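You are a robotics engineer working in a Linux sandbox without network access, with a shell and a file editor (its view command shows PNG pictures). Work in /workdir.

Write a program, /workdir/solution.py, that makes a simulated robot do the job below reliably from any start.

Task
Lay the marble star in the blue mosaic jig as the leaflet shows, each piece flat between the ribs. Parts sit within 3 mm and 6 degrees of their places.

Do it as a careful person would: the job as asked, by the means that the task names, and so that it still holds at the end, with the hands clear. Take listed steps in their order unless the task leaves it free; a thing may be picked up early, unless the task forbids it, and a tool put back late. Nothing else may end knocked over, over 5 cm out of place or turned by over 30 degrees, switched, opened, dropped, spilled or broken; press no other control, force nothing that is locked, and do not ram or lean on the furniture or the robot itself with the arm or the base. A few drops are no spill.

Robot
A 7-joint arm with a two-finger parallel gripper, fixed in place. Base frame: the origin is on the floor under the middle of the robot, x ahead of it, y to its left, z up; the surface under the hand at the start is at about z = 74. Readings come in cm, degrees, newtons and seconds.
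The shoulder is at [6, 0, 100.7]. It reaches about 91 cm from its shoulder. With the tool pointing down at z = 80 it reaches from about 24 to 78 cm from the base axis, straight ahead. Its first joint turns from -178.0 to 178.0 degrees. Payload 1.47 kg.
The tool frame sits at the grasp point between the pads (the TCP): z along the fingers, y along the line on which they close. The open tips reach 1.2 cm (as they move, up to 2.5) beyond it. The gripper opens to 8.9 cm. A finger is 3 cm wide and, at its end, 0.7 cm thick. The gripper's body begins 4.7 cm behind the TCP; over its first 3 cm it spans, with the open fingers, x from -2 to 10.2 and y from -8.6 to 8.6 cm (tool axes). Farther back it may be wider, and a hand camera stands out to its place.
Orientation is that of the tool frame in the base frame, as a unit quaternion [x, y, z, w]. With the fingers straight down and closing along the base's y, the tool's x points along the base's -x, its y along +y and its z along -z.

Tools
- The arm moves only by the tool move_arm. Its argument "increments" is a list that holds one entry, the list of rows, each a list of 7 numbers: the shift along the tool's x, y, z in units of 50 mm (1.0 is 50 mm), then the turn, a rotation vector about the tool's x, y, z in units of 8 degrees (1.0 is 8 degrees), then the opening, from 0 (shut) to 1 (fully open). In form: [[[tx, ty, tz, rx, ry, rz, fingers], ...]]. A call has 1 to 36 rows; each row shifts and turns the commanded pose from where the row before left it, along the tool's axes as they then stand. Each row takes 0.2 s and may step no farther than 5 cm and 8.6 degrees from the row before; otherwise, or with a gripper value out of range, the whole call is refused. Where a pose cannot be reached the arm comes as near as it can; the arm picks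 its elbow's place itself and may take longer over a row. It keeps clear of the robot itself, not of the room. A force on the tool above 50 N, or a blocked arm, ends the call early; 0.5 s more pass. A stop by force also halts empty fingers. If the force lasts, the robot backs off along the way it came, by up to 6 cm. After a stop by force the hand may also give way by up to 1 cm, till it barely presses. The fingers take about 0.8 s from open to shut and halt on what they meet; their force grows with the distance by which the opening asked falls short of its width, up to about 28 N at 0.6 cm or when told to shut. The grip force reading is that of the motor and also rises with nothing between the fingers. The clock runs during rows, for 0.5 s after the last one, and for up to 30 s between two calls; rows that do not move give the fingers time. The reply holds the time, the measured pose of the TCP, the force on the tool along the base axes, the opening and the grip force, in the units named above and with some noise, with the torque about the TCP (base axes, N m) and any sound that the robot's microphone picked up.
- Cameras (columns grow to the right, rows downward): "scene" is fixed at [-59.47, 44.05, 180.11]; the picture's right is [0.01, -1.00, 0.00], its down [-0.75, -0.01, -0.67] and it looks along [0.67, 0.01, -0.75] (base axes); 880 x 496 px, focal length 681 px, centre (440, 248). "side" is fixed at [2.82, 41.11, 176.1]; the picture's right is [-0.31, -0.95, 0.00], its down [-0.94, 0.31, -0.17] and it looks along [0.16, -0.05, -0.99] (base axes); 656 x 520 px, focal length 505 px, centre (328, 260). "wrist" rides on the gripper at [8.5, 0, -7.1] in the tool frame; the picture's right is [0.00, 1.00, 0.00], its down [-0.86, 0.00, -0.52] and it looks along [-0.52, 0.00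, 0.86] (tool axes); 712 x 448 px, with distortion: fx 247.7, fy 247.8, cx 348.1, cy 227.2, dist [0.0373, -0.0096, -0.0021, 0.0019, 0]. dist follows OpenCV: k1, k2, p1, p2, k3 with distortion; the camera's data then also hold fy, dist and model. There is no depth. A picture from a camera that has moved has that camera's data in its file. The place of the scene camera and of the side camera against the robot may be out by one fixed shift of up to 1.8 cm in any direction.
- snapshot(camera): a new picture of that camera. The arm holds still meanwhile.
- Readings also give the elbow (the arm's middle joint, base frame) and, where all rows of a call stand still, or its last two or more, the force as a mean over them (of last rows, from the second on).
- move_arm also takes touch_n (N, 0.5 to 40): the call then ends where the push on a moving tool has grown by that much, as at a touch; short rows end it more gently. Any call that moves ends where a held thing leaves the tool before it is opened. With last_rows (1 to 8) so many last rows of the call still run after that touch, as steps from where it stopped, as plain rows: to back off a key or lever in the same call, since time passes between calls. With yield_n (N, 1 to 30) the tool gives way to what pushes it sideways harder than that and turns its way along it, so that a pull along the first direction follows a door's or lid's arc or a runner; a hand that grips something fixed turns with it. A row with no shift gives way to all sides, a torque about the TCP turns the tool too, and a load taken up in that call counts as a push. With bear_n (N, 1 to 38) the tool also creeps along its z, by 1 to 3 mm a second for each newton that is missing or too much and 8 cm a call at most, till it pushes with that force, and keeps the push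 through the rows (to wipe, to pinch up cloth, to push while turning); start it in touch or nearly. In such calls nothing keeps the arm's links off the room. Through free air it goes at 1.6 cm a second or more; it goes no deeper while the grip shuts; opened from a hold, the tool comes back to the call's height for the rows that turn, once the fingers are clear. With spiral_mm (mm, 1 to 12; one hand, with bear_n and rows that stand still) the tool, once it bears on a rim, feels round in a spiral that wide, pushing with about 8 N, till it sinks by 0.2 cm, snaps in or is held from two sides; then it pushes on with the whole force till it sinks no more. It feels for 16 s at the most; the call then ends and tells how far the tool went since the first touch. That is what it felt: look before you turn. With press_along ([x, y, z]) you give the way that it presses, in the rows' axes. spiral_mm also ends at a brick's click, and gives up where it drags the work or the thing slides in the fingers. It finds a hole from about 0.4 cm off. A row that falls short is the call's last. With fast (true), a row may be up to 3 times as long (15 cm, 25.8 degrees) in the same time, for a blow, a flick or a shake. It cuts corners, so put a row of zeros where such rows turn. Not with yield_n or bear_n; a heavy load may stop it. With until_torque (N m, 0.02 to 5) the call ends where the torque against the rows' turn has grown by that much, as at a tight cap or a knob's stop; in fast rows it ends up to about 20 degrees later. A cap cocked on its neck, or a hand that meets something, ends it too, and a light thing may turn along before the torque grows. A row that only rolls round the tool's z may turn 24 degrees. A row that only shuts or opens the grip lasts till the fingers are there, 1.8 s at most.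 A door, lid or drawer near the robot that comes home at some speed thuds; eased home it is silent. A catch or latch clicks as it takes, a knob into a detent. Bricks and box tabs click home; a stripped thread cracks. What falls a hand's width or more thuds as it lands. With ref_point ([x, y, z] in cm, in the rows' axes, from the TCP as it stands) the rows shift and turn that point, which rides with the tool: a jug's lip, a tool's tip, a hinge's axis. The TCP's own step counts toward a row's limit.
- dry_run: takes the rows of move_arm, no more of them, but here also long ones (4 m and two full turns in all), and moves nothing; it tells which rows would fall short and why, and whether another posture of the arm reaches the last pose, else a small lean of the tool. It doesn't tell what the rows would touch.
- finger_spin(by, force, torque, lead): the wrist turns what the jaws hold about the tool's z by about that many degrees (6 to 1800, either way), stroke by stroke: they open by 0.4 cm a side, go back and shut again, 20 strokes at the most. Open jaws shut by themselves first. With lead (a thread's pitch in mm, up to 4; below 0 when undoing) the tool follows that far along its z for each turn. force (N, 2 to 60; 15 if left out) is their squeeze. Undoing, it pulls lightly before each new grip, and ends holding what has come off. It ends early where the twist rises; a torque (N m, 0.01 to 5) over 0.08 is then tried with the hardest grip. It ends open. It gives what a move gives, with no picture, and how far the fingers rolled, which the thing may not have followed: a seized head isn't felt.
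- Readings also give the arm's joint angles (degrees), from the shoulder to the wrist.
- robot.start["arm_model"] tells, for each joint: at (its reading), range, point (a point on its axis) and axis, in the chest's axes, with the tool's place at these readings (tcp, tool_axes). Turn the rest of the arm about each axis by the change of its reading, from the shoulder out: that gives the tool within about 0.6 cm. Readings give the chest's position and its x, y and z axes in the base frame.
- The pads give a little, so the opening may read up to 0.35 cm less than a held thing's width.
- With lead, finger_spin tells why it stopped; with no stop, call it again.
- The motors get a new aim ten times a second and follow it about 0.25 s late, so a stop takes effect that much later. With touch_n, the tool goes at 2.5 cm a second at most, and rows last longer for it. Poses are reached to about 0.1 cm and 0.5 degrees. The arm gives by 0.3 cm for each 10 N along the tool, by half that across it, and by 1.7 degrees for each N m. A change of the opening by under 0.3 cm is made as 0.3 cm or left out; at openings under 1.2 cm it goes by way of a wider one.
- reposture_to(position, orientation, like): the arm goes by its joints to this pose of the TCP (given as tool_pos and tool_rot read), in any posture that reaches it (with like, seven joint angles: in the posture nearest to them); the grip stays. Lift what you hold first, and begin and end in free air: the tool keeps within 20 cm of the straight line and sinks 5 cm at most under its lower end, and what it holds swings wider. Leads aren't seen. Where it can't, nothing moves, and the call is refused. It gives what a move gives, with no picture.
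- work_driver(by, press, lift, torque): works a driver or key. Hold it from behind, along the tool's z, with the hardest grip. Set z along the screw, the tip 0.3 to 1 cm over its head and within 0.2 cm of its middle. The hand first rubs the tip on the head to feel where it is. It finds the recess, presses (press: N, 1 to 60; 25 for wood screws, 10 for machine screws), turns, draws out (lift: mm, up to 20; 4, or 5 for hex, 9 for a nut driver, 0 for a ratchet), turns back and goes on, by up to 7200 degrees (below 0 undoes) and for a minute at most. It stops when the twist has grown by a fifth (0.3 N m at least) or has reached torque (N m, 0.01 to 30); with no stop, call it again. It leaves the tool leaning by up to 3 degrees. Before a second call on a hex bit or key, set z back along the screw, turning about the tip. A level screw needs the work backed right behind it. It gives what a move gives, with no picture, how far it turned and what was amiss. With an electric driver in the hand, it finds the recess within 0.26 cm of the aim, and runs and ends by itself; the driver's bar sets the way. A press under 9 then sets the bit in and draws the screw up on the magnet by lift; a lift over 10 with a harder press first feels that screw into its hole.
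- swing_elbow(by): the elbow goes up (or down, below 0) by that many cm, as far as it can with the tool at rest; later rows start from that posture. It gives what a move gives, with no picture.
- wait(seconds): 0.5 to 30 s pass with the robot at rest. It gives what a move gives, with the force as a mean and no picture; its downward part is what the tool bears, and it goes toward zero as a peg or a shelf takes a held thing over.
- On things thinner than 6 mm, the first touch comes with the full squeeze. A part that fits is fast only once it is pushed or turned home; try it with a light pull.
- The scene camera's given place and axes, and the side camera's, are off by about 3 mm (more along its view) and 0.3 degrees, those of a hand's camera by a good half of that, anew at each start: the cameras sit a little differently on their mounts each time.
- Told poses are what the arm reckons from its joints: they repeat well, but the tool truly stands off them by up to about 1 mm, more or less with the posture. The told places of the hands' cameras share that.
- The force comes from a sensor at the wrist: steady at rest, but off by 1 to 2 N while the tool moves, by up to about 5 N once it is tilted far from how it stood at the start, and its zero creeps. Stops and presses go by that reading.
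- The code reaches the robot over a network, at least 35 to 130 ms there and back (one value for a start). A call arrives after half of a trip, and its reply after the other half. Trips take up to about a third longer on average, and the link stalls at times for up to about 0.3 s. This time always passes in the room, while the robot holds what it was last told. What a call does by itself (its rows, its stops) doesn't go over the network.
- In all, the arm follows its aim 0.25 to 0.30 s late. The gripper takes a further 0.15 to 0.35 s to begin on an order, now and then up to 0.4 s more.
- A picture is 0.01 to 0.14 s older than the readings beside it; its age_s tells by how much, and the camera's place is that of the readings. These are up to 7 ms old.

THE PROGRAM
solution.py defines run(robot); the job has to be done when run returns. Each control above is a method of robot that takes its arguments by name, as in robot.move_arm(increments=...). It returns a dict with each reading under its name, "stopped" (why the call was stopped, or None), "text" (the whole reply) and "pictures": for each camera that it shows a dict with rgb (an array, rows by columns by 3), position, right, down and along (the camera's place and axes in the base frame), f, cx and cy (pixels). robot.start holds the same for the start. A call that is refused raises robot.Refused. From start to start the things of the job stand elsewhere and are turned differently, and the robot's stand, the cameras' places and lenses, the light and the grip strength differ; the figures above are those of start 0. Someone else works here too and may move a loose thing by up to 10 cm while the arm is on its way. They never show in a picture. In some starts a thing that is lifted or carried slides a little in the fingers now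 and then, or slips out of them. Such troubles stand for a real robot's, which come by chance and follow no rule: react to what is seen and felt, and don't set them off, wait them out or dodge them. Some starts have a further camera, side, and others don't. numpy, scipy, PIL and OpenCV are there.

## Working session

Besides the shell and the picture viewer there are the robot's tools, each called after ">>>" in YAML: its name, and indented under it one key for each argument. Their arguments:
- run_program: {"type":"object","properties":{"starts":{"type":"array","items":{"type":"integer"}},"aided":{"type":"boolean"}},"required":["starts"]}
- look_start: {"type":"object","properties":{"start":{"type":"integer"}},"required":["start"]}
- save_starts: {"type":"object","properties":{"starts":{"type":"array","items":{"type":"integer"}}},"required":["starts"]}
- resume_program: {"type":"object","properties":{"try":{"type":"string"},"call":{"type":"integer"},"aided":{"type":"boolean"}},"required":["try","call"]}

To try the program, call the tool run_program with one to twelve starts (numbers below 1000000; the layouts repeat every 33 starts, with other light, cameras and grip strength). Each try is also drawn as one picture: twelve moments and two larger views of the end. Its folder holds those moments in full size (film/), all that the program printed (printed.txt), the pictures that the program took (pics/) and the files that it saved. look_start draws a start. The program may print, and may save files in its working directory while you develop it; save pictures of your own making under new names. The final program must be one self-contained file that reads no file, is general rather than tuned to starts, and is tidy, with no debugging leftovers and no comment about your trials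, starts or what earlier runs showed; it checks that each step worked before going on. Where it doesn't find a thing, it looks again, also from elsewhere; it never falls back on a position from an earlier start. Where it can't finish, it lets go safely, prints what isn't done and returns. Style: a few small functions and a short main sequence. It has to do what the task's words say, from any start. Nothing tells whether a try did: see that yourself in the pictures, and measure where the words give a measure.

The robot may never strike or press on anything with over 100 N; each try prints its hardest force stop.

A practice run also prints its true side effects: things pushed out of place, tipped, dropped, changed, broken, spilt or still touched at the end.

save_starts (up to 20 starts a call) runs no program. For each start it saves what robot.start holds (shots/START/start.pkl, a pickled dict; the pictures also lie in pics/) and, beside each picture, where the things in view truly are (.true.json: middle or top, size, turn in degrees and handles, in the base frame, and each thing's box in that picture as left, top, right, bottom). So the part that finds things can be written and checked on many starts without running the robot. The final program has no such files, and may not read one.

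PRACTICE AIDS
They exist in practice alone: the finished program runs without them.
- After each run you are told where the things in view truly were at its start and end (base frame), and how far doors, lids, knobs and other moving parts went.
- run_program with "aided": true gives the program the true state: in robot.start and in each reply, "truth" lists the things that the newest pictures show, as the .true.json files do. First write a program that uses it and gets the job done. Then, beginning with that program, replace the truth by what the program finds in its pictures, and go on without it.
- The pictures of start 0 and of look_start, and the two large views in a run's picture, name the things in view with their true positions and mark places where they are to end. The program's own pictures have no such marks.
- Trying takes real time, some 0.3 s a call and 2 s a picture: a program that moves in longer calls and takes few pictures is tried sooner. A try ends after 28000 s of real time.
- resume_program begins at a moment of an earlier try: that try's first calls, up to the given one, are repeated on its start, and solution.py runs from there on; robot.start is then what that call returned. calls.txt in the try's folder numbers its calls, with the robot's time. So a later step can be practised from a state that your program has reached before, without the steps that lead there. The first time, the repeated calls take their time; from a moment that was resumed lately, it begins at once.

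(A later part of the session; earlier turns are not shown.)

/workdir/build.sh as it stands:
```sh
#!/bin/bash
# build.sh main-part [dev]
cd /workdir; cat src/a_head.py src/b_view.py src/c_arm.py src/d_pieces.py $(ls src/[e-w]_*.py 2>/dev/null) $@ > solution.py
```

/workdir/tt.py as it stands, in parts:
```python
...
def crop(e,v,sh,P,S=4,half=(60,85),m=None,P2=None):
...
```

View /workdir/v/final_ends.png

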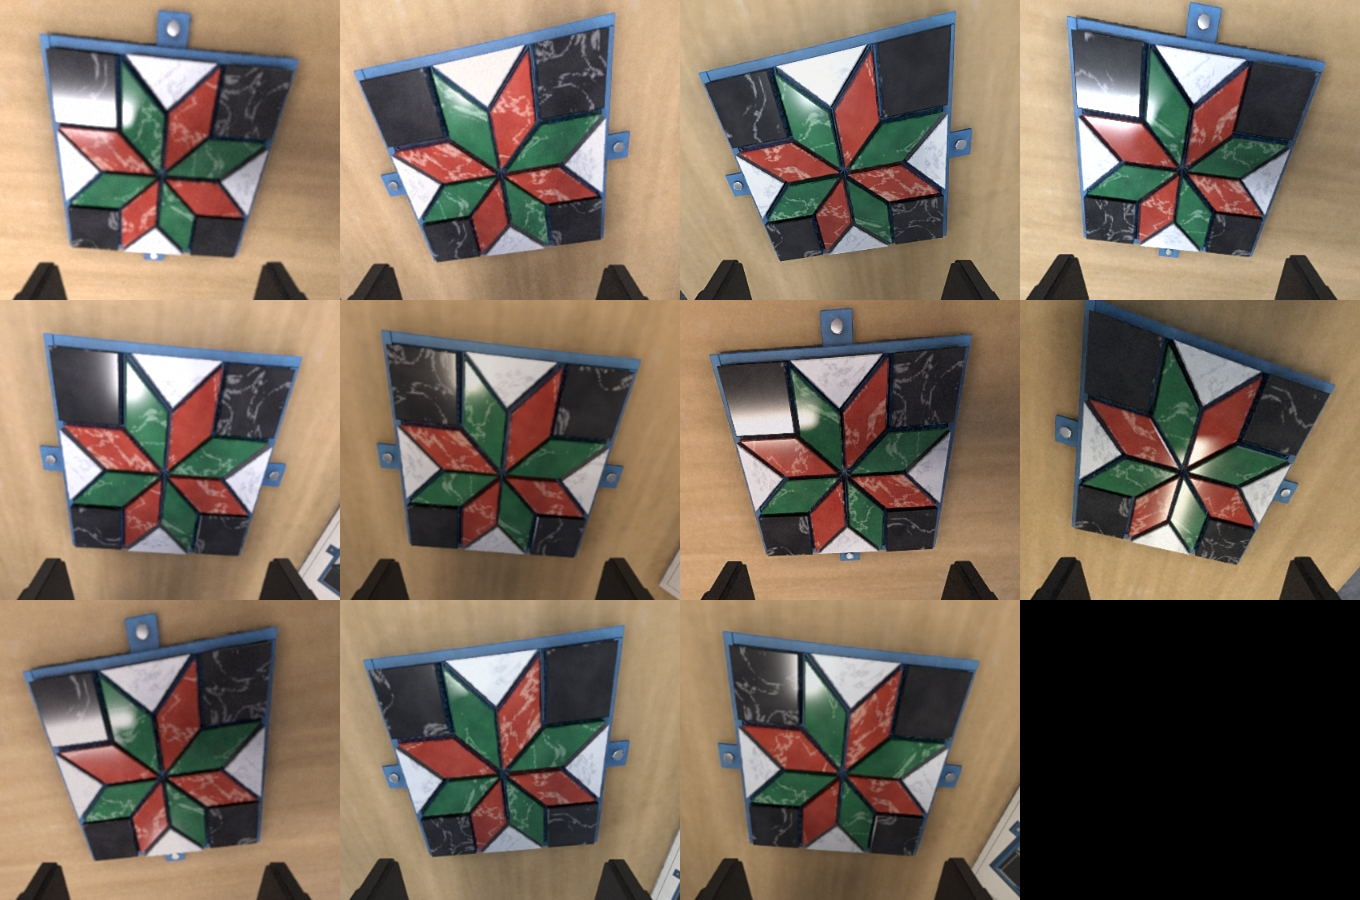

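>>> run_program:
  starts: [1011,1012,1013,1014,1015,1016,1017,1018,1019,1020,1021]

```text
start 1011: the program ran to its end; ended at 562 s after 305 calls; force stops 0; side effects: none; picture: runs/025_start1011/film.png
truly, at the start (base frame, cm): green marble diamond middle [5.7, 48.3, 74.9], turned 41.0 degrees; red marble diamond middle [15.1, 56.9, 74.9], turned 37.0 degrees; green marble diamond middle [39.7, 39.3, 74.9], turned 10.0 degrees; red marble diamond middle [23.6, 65.3, 74.9], turned 43.0 degrees; green marble diamond middle [46.9, 50.1, 74.9], turned 159.0 degrees; red marble diamond middle [26.5, 27.1, 74.9], turned 37.0 degrees; green marble diamond middle [19.8, 30.0, 74.9], turned 48.0 degrees; red marble diamond middle [14.0, 38.0, 74.9], turned 122.0 degrees; white marble triangle middle [4.5, 60.9, 74.9], turned 162.0 degrees; white marble triangle middle [34.6, 17.1, 74.9], turned 104.0 degrees; white marble triangle middle [21.0, 73.0, 74.9], turned -4.0 degrees; white marble triangle middle [47.2, 31.2, 74.9], turned -51.0 degrees; black marble square middle [-1.1, 52.0, 74.9], turned 95.0 degrees; black marble square middle [39.6, 26.3, 74.9], turned -72.0 degrees; black marble square middle [12.0, 64.7, 74.9], turned -47.0 degrees; black marble square middle [52.3, 39.4, 74.9], turned 26.0 degrees
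truly, at the end (base frame, cm): green marble diamond middle [24.3, 51.4, 75.7], turned -22.0 degrees; red marble diamond middle [24.3, 47.5, 75.7], turned 22.0 degrees; green marble diamond middle [30.8, 54.0, 75.7], turned 67.0 degrees; red marble diamond middle [33.6, 51.4, 75.7], turned 23.0 degrees; green marble diamond middle [33.5, 47.5, 75.7], turned 157.0 degrees; red marble diamond middle [30.9, 44.8, 75.7], turned 112.0 degrees; green marble diamond middle [27.0, 44.8, 75.7], turned 68.0 degrees; red marble diamond middle [27.1, 54.1, 75.7], turned 113.0 degrees; white marble triangle middle [23.7, 54.7, 75.7], turned 135.0 degrees; white marble triangle middle [23.7, 44.2, 75.7], turned -135.0 degrees; white marble triangle middle [34.2, 54.7, 75.7], turned 45.0 degrees; white marble triangle middle [34.2, 44.2, 75.7], turned -45.0 degrees; black marble square middle [38.1, 49.5, 75.7], turned 44.0 degrees; black marble square middle [29.0, 58.6, 75.7], turned -46.0 degrees; black marble square middle [19.7, 49.3, 75.7], turned -45.0 degrees; black marble square middle [28.9, 40.2, 75.7], turned 46.0 degrees
A red diamond sits on a rib; pushing it in.
The star is laid.

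start 1012: the program ran to its end; ended at 773 s after 405 calls; force stops 0; side effects: none; picture: runs/025_start1012/film.png
truly, at the start (base frame, cm): green marble diamond middle [16.9, 44.8, 74.9], turned 37.0 degrees; red marble diamond middle [30.6, 57.8, 74.9], turned 59.0 degrees; green marble diamond middle [48.0, 34.1, 74.9], turned 43.0 degrees; red marble diamond middle [40.3, 65.5, 74.9], turned -80.0 degrees; green marble diamond middle [61.3, 46.2, 74.9], turned -33.0 degrees; red marble diamond middle [40.2, 24.0, 74.9], turned 47.0 degrees; green marble diamond middle [32.1, 26.7, 74.9], turned -126.0 degrees; red marble diamond middle [24.0, 38.7, 74.9], turned -82.0 degrees; white marble triangle middle [16.0, 55.6, 74.9], turned 116.0 degrees; white marble triangle middle [44.8, 14.8, 74.9], turned -8.0 degrees; white marble triangle middle [25.3, 72.5, 74.9], turned -113.0 degrees; white marble triangle middle [57.6, 38.6, 74.9], turned -38.0 degrees; black marble square middle [8.4, 48.3, 74.9], turned -45.0 degrees; black marble square middle [50.6, 24.1, 74.9], turned -52.0 degrees; black marble square middle [20.3, 63.3, 74.9], turned 139.0 degrees; black marble square middle [72.4, 49.5, 74.9], turned 22.0 degrees
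truly, at the end (base frame, cm): 
A red diamond slipped out of the fingers; looking for it.
A red diamond sits on a rib; pushing it in.
A white triangle slipped out of the fingers; looking for it.
A black square slipped out of the fingers; looking for it.
A black square sits on a rib; pushing it in.
The star is laid.

start 1013: the program ran to its end; ended at 610 s after 333 calls; force stops 0; side effects: none; picture: runs/025_start1013/film.png
truly, at the start (base frame, cm): green marble diamond middle [43.2, 24.7, 74.9], turned -26.0 degrees; red marble diamond middle [54.7, 25.5, 74.9], turned 24.0 degrees; green marble diamond middle [79.7, -20.7, 74.9], turned -100.0 degrees; red marble diamond middle [79.7, 36.2, 74.9], turned 164.0 degrees; green marble diamond middle [72.2, -7.1, 74.9], turned -38.0 degrees; red marble diamond middle [43.5, -5.6, 74.9], turned -178.0 degrees; green marble diamond middle [43.4, 3.4, 74.9], turned 148.0 degrees; red marble diamond middle [44.3, 16.5, 74.9], turned 13.0 degrees; white marble triangle middle [50.4, 35.1, 74.9], turned 168.0 degrees; white marble triangle middle [35.8, -15.3, 74.9], turned -38.0 degrees; white marble triangle middle [63.9, 35.4, 74.9], turned -14.0 degrees; white marble triangle middle [58.9, -13.3, 74.9], turned -4.0 degrees; black marble square middle [66.9, 25.7, 74.9], turned -111.0 degrees; black marble square middle [52.1, -16.1, 74.9], turned -77.0 degrees; black marble square middle [43.2, 33.0, 74.9], turned 168.0 degrees; black marble square middle [44.5, -13.8, 74.9], turned -95.0 degrees
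truly, at the end (base frame, cm): green marble diamond middle [58.6, 14.1, 75.7], turned -67.0 degrees; red marble diamond middle [65.0, 7.6, 75.7], turned -23.0 degrees; green marble diamond middle [55.8, 7.6, 75.7], turned 22.0 degrees; red marble diamond middle [58.4, 4.9, 75.7], turned 68.0 degrees; green marble diamond middle [65.0, 11.4, 75.7], turned 23.0 degrees; red marble diamond middle [62.4, 14.2, 75.7], turned -113.0 degrees; green marble diamond middle [62.3, 4.9, 75.7], turned 113.0 degrees; red marble diamond middle [55.9, 11.4, 75.7], turned -23.0 degrees; white marble triangle middle [53.0, 9.3, 75.7], turned -180.0 degrees; white marble triangle middle [60.5, 16.9, 75.7], turned 90.0 degrees; white marble triangle middle [60.5, 2.1, 75.7], turned -91.0 degrees; white marble triangle middle [67.8, 9.6, 75.7], turned 0.0 degrees; black marble square middle [53.9, 16.0, 75.7], turned -90.0 degrees; black marble square middle [67.0, 3.0, 75.7], turned -90.0 degrees; black marble square middle [67.0, 16.0, 75.7], turned 179.0 degrees; black marble square middle [53.9, 3.0, 75.7], turned -90.0 degrees
A red diamond sits on a rib; pushing it in.
The star is laid.

start 1014: the program ran to its end; ended at 505 s after 294 calls; force stops 0; side effects: none; picture: runs/025_start1014/film.png
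truly, at the start (base frame, cm): green marble diamond middle [41.0, 20.2, 74.9], turned 82.0 degrees; red marble diamond middle [49.2, 23.7, 74.9], turned -104.0 degrees; green marble diamond middle [45.9, -11.5, 74.9], turned 0.0 degrees; red marble diamond middle [52.9, 34.4, 74.9], turned -30.0 degrees; green marble diamond middle [62.1, -8.3, 74.9], turned -174.0 degrees; red marble diamond middle [32.7, -14.4, 74.9], turned 175.0 degrees; green marble diamond middle [31.7, 0.8, 74.9], turned -45.0 degrees; red marble diamond middle [31.4, 11.2, 74.9], turned 5.0 degrees; white marble triangle middle [63.1, 14.5, 74.9], turned 80.0 degrees; white marble triangle middle [32.3, -20.6, 74.9], turned 77.0 degrees; white marble triangle middle [62.6, 25.2, 74.9], turned 124.0 degrees; white marble triangle middle [53.2, -22.2, 74.9], turned -178.0 degrees; black marble square middle [30.6, 19.6, 74.9], turned -63.0 degrees; black marble square middle [44.2, -18.5, 74.9], turned -75.0 degrees; black marble square middle [34.9, 34.0, 74.9], turned 135.0 degrees; black marble square middle [61.2, -16.0, 74.9], turned -4.0 degrees
truly, at the end (base frame, cm): green marble diamond middle [45.7, 2.6, 75.7], turned 22.0 degrees; red marble diamond middle [52.3, 9.1, 75.7], turned -112.0 degrees; green marble diamond middle [55.0, 6.3, 75.7], turned 22.0 degrees; red marble diamond middle [45.8, 6.5, 75.7], turned -23.0 degrees; green marble diamond middle [52.3, -0.1, 75.7], turned 112.0 degrees; red marble diamond middle [48.4, -0.1, 75.7], turned -113.0 degrees; green marble diamond middle [48.5, 9.1, 75.7], turned -68.0 degrees; red marble diamond middle [55.0, 2.5, 75.7], turned -23.0 degrees; white marble triangle middle [57.8, 4.6, 75.7], turned 0.0 degrees; white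 marble triangle middle [50.5, -2.9, 75.7], turned -90.0 degrees; white marble triangle middle [50.4, 11.9, 75.7], turned 90.0 degrees; white marble triangle middle [43.0, 4.6, 75.7], turned -180.0 degrees; black marble square middle [56.9, 11.1, 75.7], turned -90.0 degrees; black marble square middle [43.9, 11.0, 75.7], turned 0.0 degrees; black marble square middle [56.9, -2.0, 75.7], turned 90.0 degrees; black marble square middle [43.8, -2.0, 75.7], turned 0.0 degrees
The grip on a green diamond failed; looking again.
The star is laid.

start 1015: the program ran to its end; ended at 862 s after 462 calls; force stops 0; side effects: none; picture: runs/025_start1015/film.png
truly, at the start (base frame, cm): green marble diamond middle [33.9, 14.5, 74.9], turned -6.0 degrees; red marble diamond middle [44.7, 14.2, 74.9], turned -1.0 degrees; green marble diamond middle [49.8, -14.4, 74.9], turned -2.0 degrees; red marble diamond middle [55.9, 13.9, 74.9], turned 0.0 degrees; green marble diamond middle [61.5, -16.2, 74.9], turned -88.0 degrees; red marble diamond middle [31.7, -15.8, 74.9], turned -5.0 degrees; green marble diamond middle [32.4, -4.3, 74.9], turned 59.0 degrees; red marble diamond middle [33.1, 6.9, 74.9], turned 157.0 degrees; white marble triangle middle [41.0, 23.2, 74.9], turned -88.0 degrees; white marble triangle middle [30.9, -25.4, 74.9], turned 155.0 degrees; white marble triangle middle [60.9, 25.2, 74.9], turned 179.0 degrees; white marble triangle middle [50.9, -24.0, 74.9], turned 5.0 degrees; black marble square middle [31.7, 21.6, 74.9], turned -106.0 degrees; black marble square middle [41.0, -23.7, 74.9], turned 125.0 degrees; black marble square middle [50.0, 21.3, 74.9], turned 15.0 degrees; black marble square middle [66.4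, -26.1, 74.9], turned -113.0 degrees
truly, at the end (base frame, cm): green marble diamond middle [52.3, -5.2, 75.7], turned -67.0 degrees; red marble diamond middle [45.8, 1.4, 75.7], turned -23.0 degrees; green marble diamond middle [55.0, 1.3, 75.7], turned 22.0 degrees; red marble diamond middle [55.0, -2.5, 75.7], turned -23.0 degrees; green marble diamond middle [45.9, -2.4, 75.7], turned -156.0 degrees; red marble diamond middle [52.4, 4.1, 75.7], turned 68.0 degrees; green marble diamond middle [48.5, 4.1, 75.7], turned 112.0 degrees; red marble diamond middle [48.5, -5.1, 75.7], turned 67.0 degrees; white marble triangle middle [50.3, -7.8, 75.7], turned -89.0 degrees; white marble triangle middle [50.4, 6.8, 75.7], turned 89.0 degrees; white marble triangle middle [43.0, -0.6, 75.7], turned 180.0 degrees; white marble triangle middle [57.8, -0.6, 75.7], turned 0.0 degrees; black marble square middle [56.9, -6.9, 75.7], turned 180.0 degrees; black marble square middle [43.9, 6.1, 75.7], turned -179.0 degrees; black marble square middle [56.8, 6.1, 75.7], turned -90.0 degrees; black marble square middle [43.9, -7.0, 75.7], turned -90.0 degrees
The grip on a green diamond failed; looking again.
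A white triangle sits on a rib; pushing it in.
A white triangle slipped out of the fingers; looking for it.
A black square sits on a rib; pushing it in.
The grip on a black square failed; looking again.
The grip on a black square failed; looking again.
The grip on a black square failed; looking again.
The grip on a black square failed; looking again.
The grip on a black square failed; looking again.
The grip on a black square failed; looking again.
The grip on a black square failed; looking again.
The grip on a black square failed; looking again.
The star is laid.

start 1016: the program ran to its end; ended at 555 s after 311 calls; force stops 0; side effects: none; picture: runs/025_start1016/film.png
truly, at the start (base frame, cm): green marble diamond middle [36.6, 28.4, 74.9], turned 114.0 degrees; red marble diamond middle [46.7, 25.5, 74.9], turned -83.0 degrees; green marble diamond middle [44.1, -7.9, 74.9], turned -13.0 degrees; red marble diamond middle [65.4, 25.6, 74.9], turned 24.0 degrees; green marble diamond middle [65.9, -6.6, 74.9], turned 155.0 degrees; red marble diamond middle [33.9, -6.9, 74.9], turned -80.0 degrees; green marble diamond middle [40.7, 3.2, 74.9], turned 16.0 degrees; red marble diamond middle [36.3, 16.7, 74.9], turned -63.0 degrees; white marble triangle middle [54.1, 27.4, 74.9], turned -142.0 degrees; white marble triangle middle [44.7, -15.7, 74.9], turned -88.0 degrees; white marble triangle middle [73.7, 7.2, 74.9], turned -178.0 degrees; white marble triangle middle [53.6, -17.1, 74.9], turned -110.0 degrees; black marble square middle [34.9, 38.3, 74.9], turned -168.0 degrees; black marble square middle [56.3, -5.2, 74.9], turned -95.0 degrees; black marble square middle [64.1, 34.3, 74.9], turned -85.0 degrees; black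 marble square middle [75.2, -17.0, 74.9], turned 125.0 degrees
truly, at the end (base frame, cm): green marble diamond middle [53.5, 14.1, 75.7], turned 112.0 degrees; red marble diamond middle [57.4, 14.1, 75.7], turned -113.0 degrees; green marble diamond middle [57.3, 4.9, 75.7], turned -67.0 degrees; red marble diamond middle [60.0, 7.7, 75.7], turned -22.0 degrees; green marble diamond middle [50.8, 7.6, 75.7], turned -157.0 degrees; red marble diamond middle [50.8, 11.5, 75.7], turned -22.0 degrees; green marble diamond middle [60.0, 11.5, 75.7], turned 23.0 degrees; red marble diamond middle [53.5, 4.9, 75.7], turned -113.0 degrees; white marble triangle middle [48.0, 9.4, 75.7], turned 179.0 degrees; white marble triangle middle [62.8, 9.5, 75.7], turned 0.0 degrees; white marble triangle middle [55.4, 16.9, 75.7], turned 90.0 degrees; white marble triangle middle [55.4, 2.2, 75.7], turned -91.0 degrees; black marble square middle [61.9, 16.0, 75.7], turned 180.0 degrees; black marble square middle [62.0, 3.0, 75.7], turned -90.0 degrees; black marble square middle [48.9, 16.1, 75.7], turned -90.0 degrees; black marble square middle [48.8, 3.0, 75.7], turned 90.0 degrees
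The grip on a black square failed; looking again.
The star is laid.

start 1017: the program ran to its end; ended at 517 s after 288 calls; force stops 0; side effects: none; picture: runs/025_start1017/film.png
truly, at the start (base frame, cm): green marble diamond middle [29.5, 36.1, 74.9], turned 52.0 degrees; red marble diamond middle [63.5, 39.8, 74.9], turned -94.0 degrees; green marble diamond middle [45.3, 5.5, 74.9], turned 0.0 degrees; red marble diamond middle [51.1, 35.9, 74.9], turned -7.0 degrees; green marble diamond middle [61.6, 4.5, 74.9], turned 17.0 degrees; red marble diamond middle [33.4, 4.9, 74.9], turned 12.0 degrees; green marble diamond middle [32.5, 14.4, 74.9], turned -33.0 degrees; red marble diamond middle [36.5, 25.6, 74.9], turned -150.0 degrees; white marble triangle middle [39.9, 42.1, 74.9], turned -86.0 degrees; white marble triangle middle [29.7, -3.4, 74.9], turned 162.0 degrees; white marble triangle middle [51.3, 44.3, 74.9], turned -36.0 degrees; white marble triangle middle [54.5, -3.5, 74.9], turned -55.0 degrees; black marble square middle [34.9, 48.5, 74.9], turned 2.0 degrees; black marble square middle [37.0, -6.4, 74.9], turned -167.0 degrees; black marble square middle [64.7, 13.7, 74.9], turned -82.0 degrees; black marble square middle [64.5, -6.5, 74.9], turned 169.0 degrees
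truly, at the end (base frame, cm): green marble diamond middle [48.5, 24.1, 75.7], turned 113.0 degrees; red marble diamond middle [48.4, 14.8, 75.7], turned -112.0 degrees; green marble diamond middle [45.8, 17.6, 75.7], turned 23.0 degrees; red marble diamond middle [45.8, 21.4, 75.7], turned -23.0 degrees; green marble diamond middle [55.0, 21.4, 75.7], turned 23.0 degrees; red marble diamond middle [52.3, 24.1, 75.7], turned 68.0 degrees; green marble diamond middle [52.4, 14.9, 75.7], turned -68.0 degrees; red marble diamond middle [55.0, 17.6, 75.7], turned 157.0 degrees; white marble triangle middle [43.0, 19.6, 75.7], turned 180.0 degrees; white marble triangle middle [50.4, 26.8, 75.7], turned 91.0 degrees; white marble triangle middle [50.5, 12.1, 75.7], turned -91.0 degrees; white marble triangle middle [57.7, 19.5, 75.7], turned -1.0 degrees; black marble square middle [56.9, 26.0, 75.7], turned 0.0 degrees; black marble square middle [43.9, 26.0, 75.7], turned -90.0 degrees; black marble square middle [56.9, 13.0, 75.7], turned -90.0 degrees; black marble square middle [43.9, 13.0, 75.7], turned 180.0 degrees
The star is laid.

start 1018: the program ran to its end; ended at 646 s after 342 calls; force stops 0; side effects: none; picture: runs/025_start1018/film.png
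truly, at the start (base frame, cm): green marble diamond middle [10.6, 43.8, 74.9], turned 45.0 degrees; red marble diamond middle [22.2, 56.9, 74.9], turned 39.0 degrees; green marble diamond middle [45.0, 54.2, 74.9], turned 147.0 degrees; red marble diamond middle [31.3, 67.7, 74.9], turned -48.0 degrees; green marble diamond middle [52.3, 42.9, 74.9], turned 50.0 degrees; red marble diamond middle [37.6, 30.1, 74.9], turned -5.0 degrees; green marble diamond middle [28.5, 24.4, 74.9], turned -172.0 degrees; red marble diamond middle [18.2, 36.3, 74.9], turned -78.0 degrees; white marble triangle middle [7.1, 60.3, 74.9], turned 77.0 degrees; white marble triangle middle [36.3, 17.7, 74.9], turned -141.0 degrees; white marble triangle middle [24.8, 74.6, 74.9], turned -145.0 degrees; white marble triangle middle [50.0, 31.0, 74.9], turned -50.0 degrees; black marble square middle [3.4, 50.6, 74.9], turned -85.0 degrees; black marble square middle [46.3, 20.3, 74.9], turned -44.0 degrees; black marble square middle [16.3, 62.8, 74.9], turned 69.0 degrees; black marble square middle [64.2, 38.0, 74.9], turned -161.0 degrees
truly, at the end (base frame, cm): green marble diamond middle [30.6, 41.2, 75.7], turned 67.0 degrees; red marble diamond middle [37.1, 47.8, 75.7], turned 22.0 degrees; green marble diamond middle [28.0, 47.8, 75.7], turned 157.0 degrees; red marble diamond middle [34.3, 41.2, 75.7], turned -67.0 degrees; green marble diamond middle [34.4, 50.6, 75.7], turned 68.0 degrees; red marble diamond middle [27.9, 44.0, 75.7], turned 23.0 degrees; green marble diamond middle [37.1, 44.0, 75.7], turned 158.0 degrees; red marble diamond middle [30.6, 50.4, 75.7], turned -67.0 degrees; white marble triangle middle [37.7, 51.1, 75.7], turned 45.0 degrees; white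 marble triangle middle [27.3, 40.7, 75.7], turned -134.0 degrees; white marble triangle middle [27.3, 51.2, 75.7], turned 135.0 degrees; white marble triangle middle [37.7, 40.7, 75.7], turned -46.0 degrees; black marble square middle [32.5, 55.1, 75.7], turned -135.0 degrees; black marble square middle [41.6, 45.9, 75.7], turned -45.0 degrees; black marble square middle [32.5, 36.8, 75.7], turned 45.0 degrees; black marble square middle [23.2, 45.9, 75.7], turned -134.0 degrees
A red diamond slipped out of the fingers; looking for it.
A red diamond sits on a rib; pushing it in.
A black square sits on a rib; pushing it in.
The star is laid.

start 1019: the program ran to its end; ended at 601 s after 336 calls; force stops 0; side effects: none; picture: runs/025_start1019/film.png
truly, at the start (base frame, cm): green marble diamond middle [19.1, 39.4, 74.9], turned 40.0 degrees; red marble diamond middle [27.5, 51.0, 74.9], turned 66.0 degrees; green marble diamond middle [44.8, 26.2, 74.9], turned -110.0 degrees; red marble diamond middle [40.9, 57.6, 74.9], turned -161.0 degrees; green marble diamond middle [58.3, 40.9, 74.9], turned -80.0 degrees; red marble diamond middle [37.2, 15.4, 74.9], turned 46.0 degrees; green marble diamond middle [31.9, 22.8, 74.9], turned 118.0 degrees; red marble diamond middle [21.9, 29.7, 74.9], turned -65.0 degrees; white marble triangle middle [10.9, 48.5, 74.9], turned -150.0 degrees; white marble triangle middle [42.5, 7.2, 74.9], turned -27.0 degrees; white marble triangle middle [32.4, 63.9, 74.9], turned 172.0 degrees; white marble triangle middle [58.2, 26.0, 74.9], turned -21.0 degrees; black marble square middle [7.6, 39.5, 74.9], turned -65.0 degrees; black marble square middle [49.4, 13.9, 74.9], turned -137.0 degrees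; black marble square middle [22.8, 56.7, 74.9], turned -46.0 degrees; black marble square middle [68.8, 38.0, 74.9], turned 39.0 degrees
truly, at the end (base frame, cm): green marble diamond middle [44.1, 36.9, 75.7], turned -22.0 degrees; red marble diamond middle [44.1, 40.6, 75.7], turned 22.0 degrees; green marble diamond middle [41.5, 43.4, 75.7], turned -112.0 degrees; red marble diamond middle [35.0, 36.9, 75.7], turned -157.0 degrees; green marble diamond middle [37.6, 34.1, 75.7], turned -113.0 degrees; red marble diamond middle [41.5, 34.2, 75.7], turned 113.0 degrees; green marble diamond middle [35.0, 40.7, 75.7], turned 158.0 degrees; red marble diamond middle [37.6, 43.5, 75.7], turned -67.0 degrees; white marble triangle middle [34.3, 33.6, 75.7], turned -135.0 degrees; white marble triangle middle [44.8, 33.6, 75.7], turned -45.0 degrees; white marble triangle middle [34.4, 44.1, 75.7], turned 136.0 degrees; white marble triangle middle [44.7, 44.1, 75.7], turned 45.0 degrees; black marble square middle [48.8, 38.8, 75.7], turned -135.0 degrees; black marble square middle [39.5, 29.6, 75.7], turned -135.0 degrees; black marble square middle [30.4, 38.8, 75.7], turned -45.0 degrees; black marble square middle [39.5, 48.0, 75.7], turned 45.0 degrees
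A red diamond sits on a rib; pushing it in.
A white triangle slipped out of the fingers; looking for it.
A white triangle slipped out of the fingers; looking for it.
The star is laid.

start 1020: the program ran to its end; ended at 579 s after 322 calls; force stops 0; side effects: none; picture: runs/025_start1020/film.png
truly, at the start (base frame, cm): green marble diamond middle [45.2, 60.7, 74.9], turned 132.0 degrees; red marble diamond middle [36.2, 23.8, 74.9], turned 43.0 degrees; green marble diamond middle [51.4, 25.7, 74.9], turned -180.0 degrees; red marble diamond middle [15.9, 54.7, 74.9], turned 58.0 degrees; green marble diamond middle [55.3, 50.1, 74.9], turned 132.0 degrees; red marble diamond middle [63.4, 26.7, 74.9], turned -48.0 degrees; green marble diamond middle [18.8, 32.1, 74.9], turned 136.0 degrees; red marble diamond middle [27.3, 40.6, 74.9], turned 66.0 degrees; white marble triangle middle [36.2, 57.7, 74.9], turned -58.0 degrees; white marble triangle middle [61.4, 41.7, 74.9], turned -80.0 degrees; white marble triangle middle [32.8, 63.5, 74.9], turned 127.0 degrees; white marble triangle middle [70.2, 37.5, 74.9], turned 45.0 degrees; black marble square middle [17.8, 43.8, 74.9], turned -10.0 degrees; black marble square middle [44.2, 15.9, 74.9], turned -143.0 degrees; black marble square middle [24.9, 65.9, 74.9], turned 128.0 degrees; black marble square middle [65.8, 33.8, 74.9], turned -46.0 degrees
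truly, at the end (base frame, cm): green marble diamond middle [41.1, 37.7, 75.7], turned 68.0 degrees; red marble diamond middle [38.4, 40.5, 75.7], turned 23.0 degrees; green marble diamond middle [47.8, 40.5, 75.7], turned 158.0 degrees; red marble diamond middle [41.2, 47.0, 75.7], turned 112.0 degrees; green marble diamond middle [38.4, 44.3, 75.7], turned 158.0 degrees; red marble diamond middle [45.0, 37.6, 75.7], turned -68.0 degrees; green marble diamond middle [45.0, 47.0, 75.7], turned 67.0 degrees; red marble diamond middle [47.6, 44.2, 75.7], turned 23.0 degrees; white marble triangle middle [48.3, 37.1, 75.7], turned -46.0 degrees; white marble triangle middle [37.9, 37.2, 75.7], turned -134.0 degrees; white marble triangle middle [37.9, 47.5, 75.7], turned 136.0 degrees; white marble triangle middle [48.3, 47.6, 75.7], turned 45.0 degrees; black marble square middle [52.3, 42.4, 75.7], turned -45.0 degrees; black marble square middle [43.0, 51.6, 75.7], turned -135.0 degrees; black marble square middle [33.8, 42.4, 75.7], turned 135.0 degrees; black marble square middle [43.1, 33.2, 75.7], turned -45.0 degrees
The grip on a green diamond failed; looking again.
The star is laid.

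start 1021: the program ran to its end; ended at 607 s after 328 calls; force stops 0; side effects: none; picture: runs/025_start1021/film.png
truly, at the start (base frame, cm): green marble diamond middle [9.3, 51.8, 74.9], turned 54.0 degrees; red marble diamond middle [22.4, 66.9, 74.9], turned -131.0 degrees; green marble diamond middle [39.9, 38.4, 74.9], turned 29.0 degrees; red marble diamond middle [18.3, 59.0, 74.9], turned 130.0 degrees; green marble diamond middle [49.4, 50.6, 74.9], turned 62.0 degrees; red marble diamond middle [32.0, 28.8, 74.9], turned 38.0 degrees; green marble diamond middle [23.7, 35.2, 74.9], turned -22.0 degrees; red marble diamond middle [17.1, 44.6, 74.9], turned -75.0 degrees; white marble triangle middle [8.9, 64.6, 74.9], turned -33.0 degrees; white marble triangle middle [36.8, 19.3, 74.9], turned -56.0 degrees; white marble triangle middle [32.4, 79.8, 74.9], turned -37.0 degrees; white marble triangle middle [49.0, 32.8, 74.9], turned 36.0 degrees; black marble square middle [1.3, 54.7, 74.9], turned -41.0 degrees; black marble square middle [42.7, 28.1, 74.9], turned -42.0 degrees; black marble square middle [19.5, 74.0, 74.9], turned -33.0 degrees; black marble square middle [55.9, 44.7, 74.9], turned 169.0 degrees
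truly, at the end (base frame, cm): green marble diamond middle [27.9, 54.9, 75.7], turned -22.0 degrees; red marble diamond middle [37.1, 54.8, 75.7], turned -158.0 degrees; green marble diamond middle [34.4, 57.6, 75.7], turned 67.0 degrees; red marble diamond middle [34.4, 48.3, 75.7], turned 113.0 degrees; green marble diamond middle [30.5, 48.3, 75.7], turned 67.0 degrees; red marble diamond middle [27.9, 51.1, 75.7], turned 23.0 degrees; green marble diamond middle [37.1, 51.1, 75.7], turned -22.0 degrees; red marble diamond middle [30.5, 57.6, 75.7], turned -68.0 degrees; white marble triangle middle [37.8, 47.8, 75.7], turned -45.0 degrees; white marble triangle middle [27.3, 58.2, 75.7], turned 134.0 degrees; white marble triangle middle [27.3, 47.7, 75.7], turned -135.0 degrees; white marble triangle middle [37.7, 58.2, 75.7], turned 45.0 degrees; black marble square middle [32.4, 62.2, 75.7], turned -45.0 degrees; black marble square middle [32.5, 43.8, 75.7], turned -45.0 degrees; black marble square middle [41.7, 53.0, 75.7], turned -45.0 degrees; black marble square middle [23.3, 53.0, 75.7], turned -136.0 degrees
A red diamond sits on a rib; pushing it in.
The grip on a white triangle failed; looking again.
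The star is laid.
```

View /workdir/runs/025_start1012/film.png

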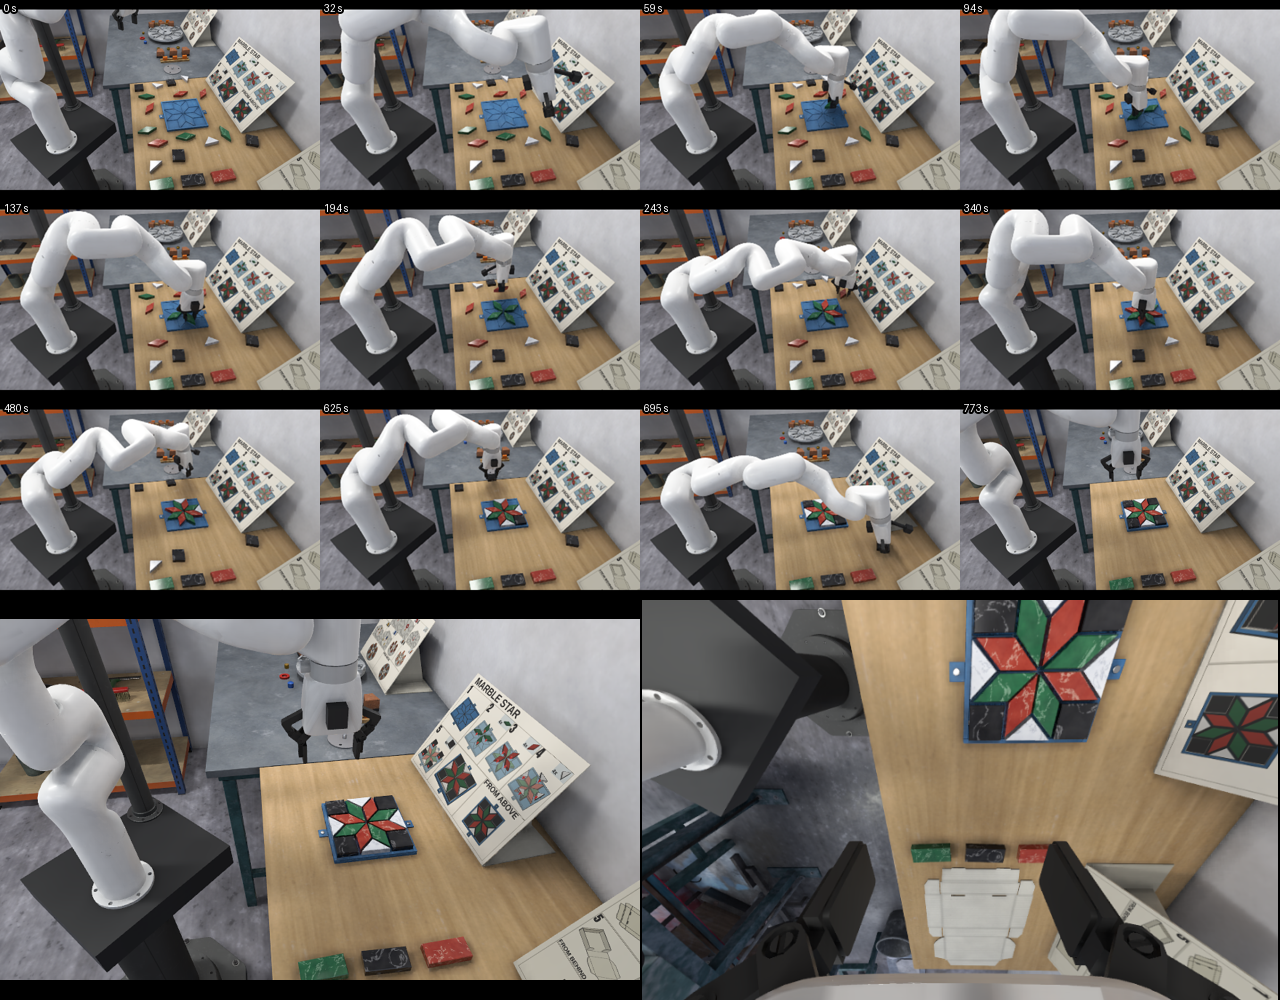

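```bash
cd /workdir && ls runs/025_start1015/pics | grep png | tr '\n' ' ' | sed 's/_wrist.png//g'; echo; awk 'NR>270{printf "%s:%s:%s ", $1, int($2), substr($4,1,2)}' runs/025_start1015/calls.txt; echo; ls runs/025_start1012/pics | grep png | tr '\n' ' ' | sed 's/_wrist.png//g'
```

```text
000_scene.png 000_side.png 000 001_scene.png 002 004 007 009 012 014 023 025 028 035 040 044 054 059 063 073 078 082 092 096 101 106 109 119 121 128 133 136 145 150 153 162 167 170 179 184 187 196 199 201 205 209 217 222 225 234 238 242 266 270 273 277 280 282 284 288 290 297 301 304 313 315 326 328 332 336 344 346 348 351 355 358 377 381 386 389 393 397 399 403 409 411 415 419 427 429 433 438 440 444 449 459 461 465 471 473 477 481 483 494 496 500 503 511 513 
271:496:mo 272:496:sn 273:499:mo 274:502:mo 275:505:mo 276:506:mo 277:508:mo 278:514:mo 279:515:mo 280:516:mo 281:518:mo 282:518:sn 283:522:mo 284:522:sn 285:527:mo 286:530:mo 287:532:mo 288:532:sn 289:534:mo 290:536:mo 291:537:sn 292:538:mo 293:540:mo 294:541:mo 295:543:mo 296:545:mo 297:548:mo 298:551:mo 299:551:sn 300:555:mo 301:555:sn 302:561:mo 303:561:sn 304:565:mo 305:565:sn 306:568:mo 307:571:mo 308:573:mo 309:573:sn 310:575:mo 311:578:mo 312:578:sn 313:580:mo 314:582:mo 315:583:mo 316:584:mo 317:587:mo 318:589:mo 319:590:mo 320:593:mo 321:594:mo 322:597:mo 323:600:mo 324:603:mo 325:604:mo 326:606:mo 327:607:mo 328:611:mo 329:614:mo 330:614:sn 331:615:mo 332:618:mo 333:620:mo 334:620:sn 335:622:mo 336:623:mo 337:624:sw 338:628:mo 339:628:sn 340:632:mo 341:632:sn 342:637:mo 343:640:mo 344:642:mo 345:642:sn 346:644:mo 347:645:mo 348:649:mo 349:649:sn 350:653:mo 351:653:sn 352:657:mo 353:660:mo 354:662:mo 355:662:sn 356:664:mo 357:665:mo 358:666:sw 359:670:mo 360:670:sn 361:674:mo 362:674:sn 363:679:mo 364:682:mo 365:684:mo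 366:684:sn 367:686:mo 368:687:mo 369:689:mo 370:689:sn 371:691:mo 372:694:mo 373:695:mo 374:697:mo 375:699:mo 376:701:mo 377:701:sn 378:705:mo 379:705:sn 380:708:mo 381:711:mo 382:713:mo 383:713:sn 384:715:mo 385:716:mo 386:717:sw 387:721:mo 388:721:sn 389:725:mo 390:725:sn 391:730:mo 392:733:mo 393:735:mo 394:735:sn 395:737:mo 396:738:mo 397:741:mo 398:741:sn 399:743:mo 400:746:mo 401:747:mo 402:749:mo 403:751:mo 404:757:mo 405:758:mo 406:760:mo 407:762:mo 408:762:sn 409:766:mo 410:766:sn 411:769:mo 412:772:mo 413:774:mo 414:774:sn 415:776:mo 416:777:mo 417:778:sw 418:782:mo 419:782:sn 420:786:mo 421:786:sn 422:791:mo 423:793:mo 424:795:mo 425:796:sn 426:797:mo 427:798:mo 428:800:mo 429:800:sn 430:804:mo 431:804:sn 432:807:mo 433:810:mo 434:811:mo 435:813:mo 436:815:mo 437:821:mo 438:822:mo 439:823:mo 440:825:mo 441:825:sn 442:829:mo 443:829:sn 444:831:mo 445:834:mo 446:837:mo 447:837:sn 448:838:mo 449:841:mo 450:841:sn 451:842:mo 452:844:mo 453:846:mo 454:847:mo 455:849:mo 456:852:mo 457:854:mo 458:854:sn 459:858:mo 460:858:sn 461:860:mo 462:861:mo 
000_scene.png 000_side.png 000 001_scene.png 002 004 007 009 012 014 019 021 024 029 035 038 049 054 058 068 081 084 089 092 102 107 110 120 122 124 127 131 135 144 149 152 161 173 175 180 183 193 197 202 204 206 208 213 216 236 238 240 244 249 251 262 264 268 272 280 284 288 296 307 309 314 317 325 330 333 341 343 345 350 354 356 358 360 375 379 383 391 395 398 407 414 426 428 432 435 444 446 
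```

```bash
cd /workdir && cat > sheet.py <<'EOF'
import sys
from PIL import Image, ImageDraw
run=sys.argv[1]; ids=sys.argv[2].split(','); cols=int(sys.argv[3]) if len(sys.argv)>3 else 5
box=(156,40,556,340); w,h=320,240
W=Image.new('RGB',(w*cols,h*((len(ids)+cols-1)//cols)))
for i,k in enumerate(ids):
    im=Image.open(f'runs/{run}/pics/{int(k):03d}_wrist.png').convert('RGB').crop(box).resize((w,h),Image.LANCZOS)
    ImageDraw.Draw(im).text((4,4),k,fill=(255,255,0)); W.paste(im,(w*(i%cols),h*(i//cols)))
W.save(sys.argv[4] if len(sys.argv)>4 else 'v/a.png')
EOF
python sheet.py 025_start1015 344,346,351,355,358,377,381,386,389,393,397,403,409,415,419,429,444,449,461,465 5 v/a.png
python sheet.py 025_start1012 120,122,124,127,131,262,264,268,272,280,284,288,341,343,345,350,354,356,358,360 5 v/b.png
```

```text
(no output)
```

View /workdir/v/a.png

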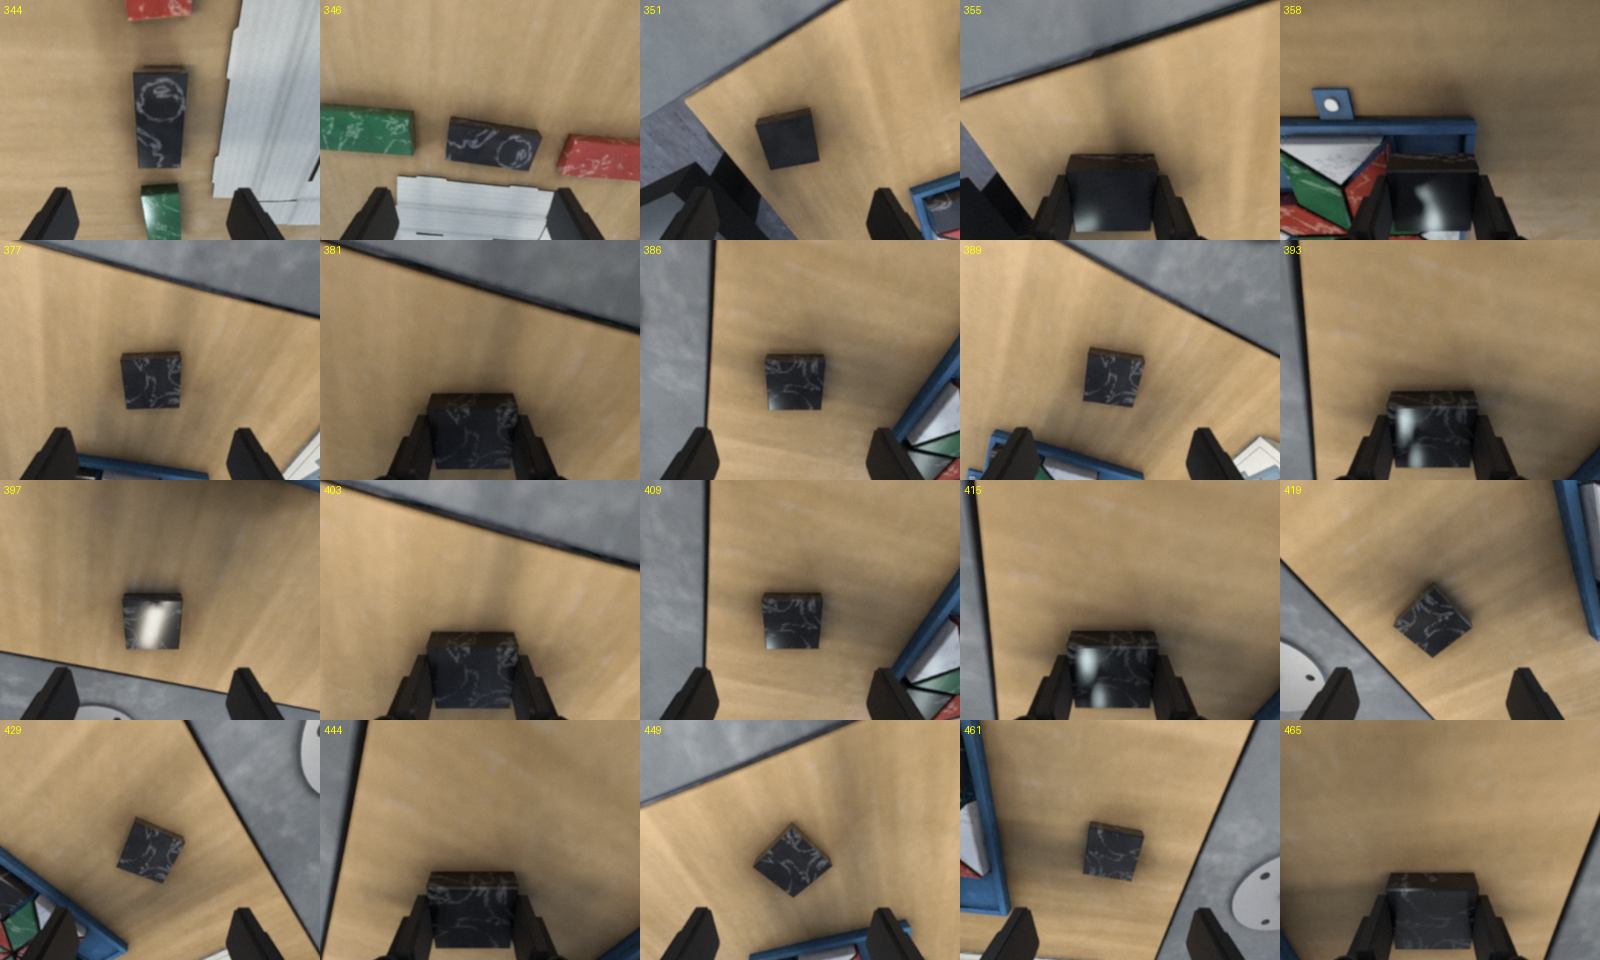

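View /workdir/v/b.png

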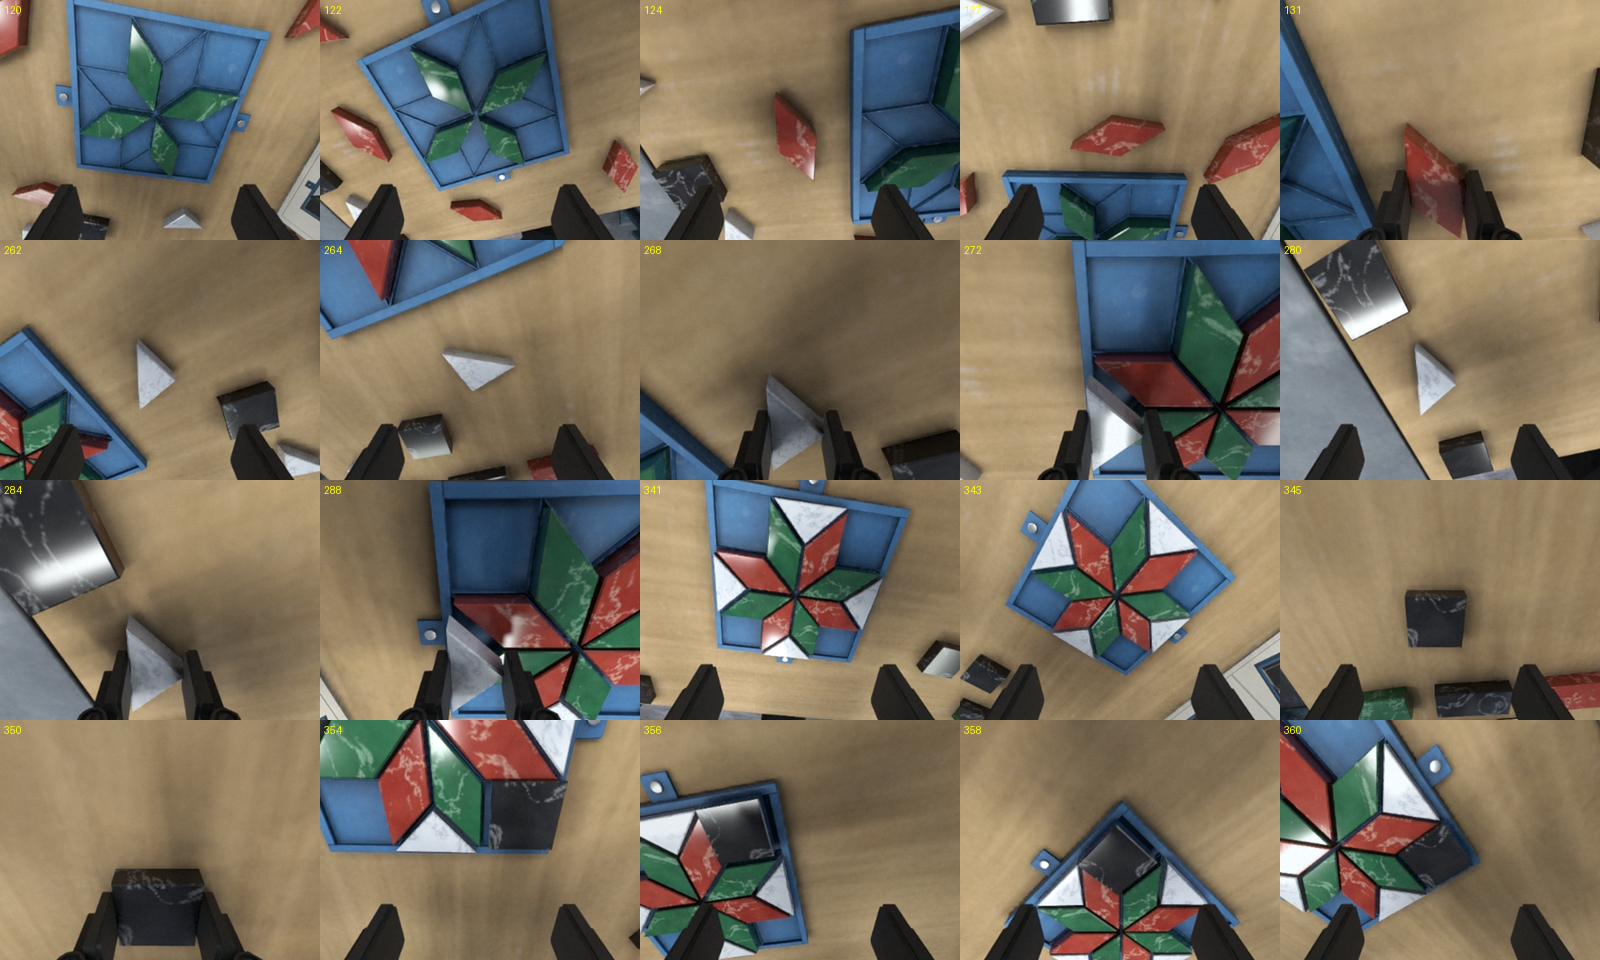

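```bash
cd /workdir && python sheet.py 025_start1012 161,173,175,180,183,193,197,202,204,206,208,213,296,307,309,314,317,325,330,333 5 v/b.png; ./build.sh src/z_dev.py; cat src/z_dev.py
```

```text
import pickle as _pickle, time as _time, sys as _sys
np.set_printoptions(precision=2,suppress=True,linewidth=200,legacy='1.25') if int(np.__version__[0])>1 else np.set_printoptions(precision=2,suppress=True,linewidth=200)
class _Spy:
    def __init__(s, robot):
        s.r=robot; s.start=robot.start; s.Refused=robot.Refused; s.log=[]; s.last=robot.start; s.n=0
    def __getattr__(s, name):
        f=getattr(s.r,name)
        def call(**kw):
            r=f(**kw); s.n+=1
            fr=_sys._getframe(1); names=[]
            while fr and fr.f_code.co_name!='run':
                if fr.f_code.co_name not in('go','look','look_from','<listcomp>','<genexpr>','lay','lay_all'): names.append(fr.f_code.co_name)
                fr=fr.f_back
            tag='/'.join(names[::-1])
            if name=='snapshot':
                p=dict(r['pictures'][kw['camera']]); p['rgb']=cv2.imencode('.png',np.asarray(p['rgb']))[1]
                s.log.append(dict(n=s.n,tag=tag,camera=kw['camera'],picture=p,truth=r.get('truth'),reading={k:v for k,v in s.last.items() if k not in('pictures','truth','text','arm_model')}))
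                if hasattr(s,'job'): s.log[-1]['job']=dict(jig=s.job.jig,camera=s.job.arm.camera,sag=s.job.sag,sheets=s.job.sheets,filled=[c.filled for c in s.job.cells])
            elif 'tool_pos' in r:
                s.last=r
                s.calls.write(f"{s.n} {tag} {r['clock']} {r['tool_pos']} w{r['gripper_width']} g{r['gripper_force']} F{r['contact_force']} {np.round(r['joint angles']).astype(int)} {r['stopped'] or ''} {[l for l in r['text'].splitlines() if 'sound' in l or 'hear' in l or 'short' in l] or ''}\n"); s.calls.flush()
            return r
        return call
_run=run
_init=Job.__init__
def _init2(self,robot): _init(self,robot); robot.job=self
Job.__init__=_init2
def run(robot):
    global SPY
    SPY=_Spy(robot); SPY.calls=open('moves.txt','w'); t=_time.time()
    import builtins
    out=open('out.txt','w')
    globals()['print']=lambda *a,**k: (builtins.print(f'[{SPY.n}]',*a,**k,file=out),out.flush())
    try: _run(SPY)
    finally:
        _pickle.dump(SPY.log,open('log.pkl','wb')); SPY.calls.close(); print('real s',round(_time.time()-t),'cpu',round(_time.process_time()))
```

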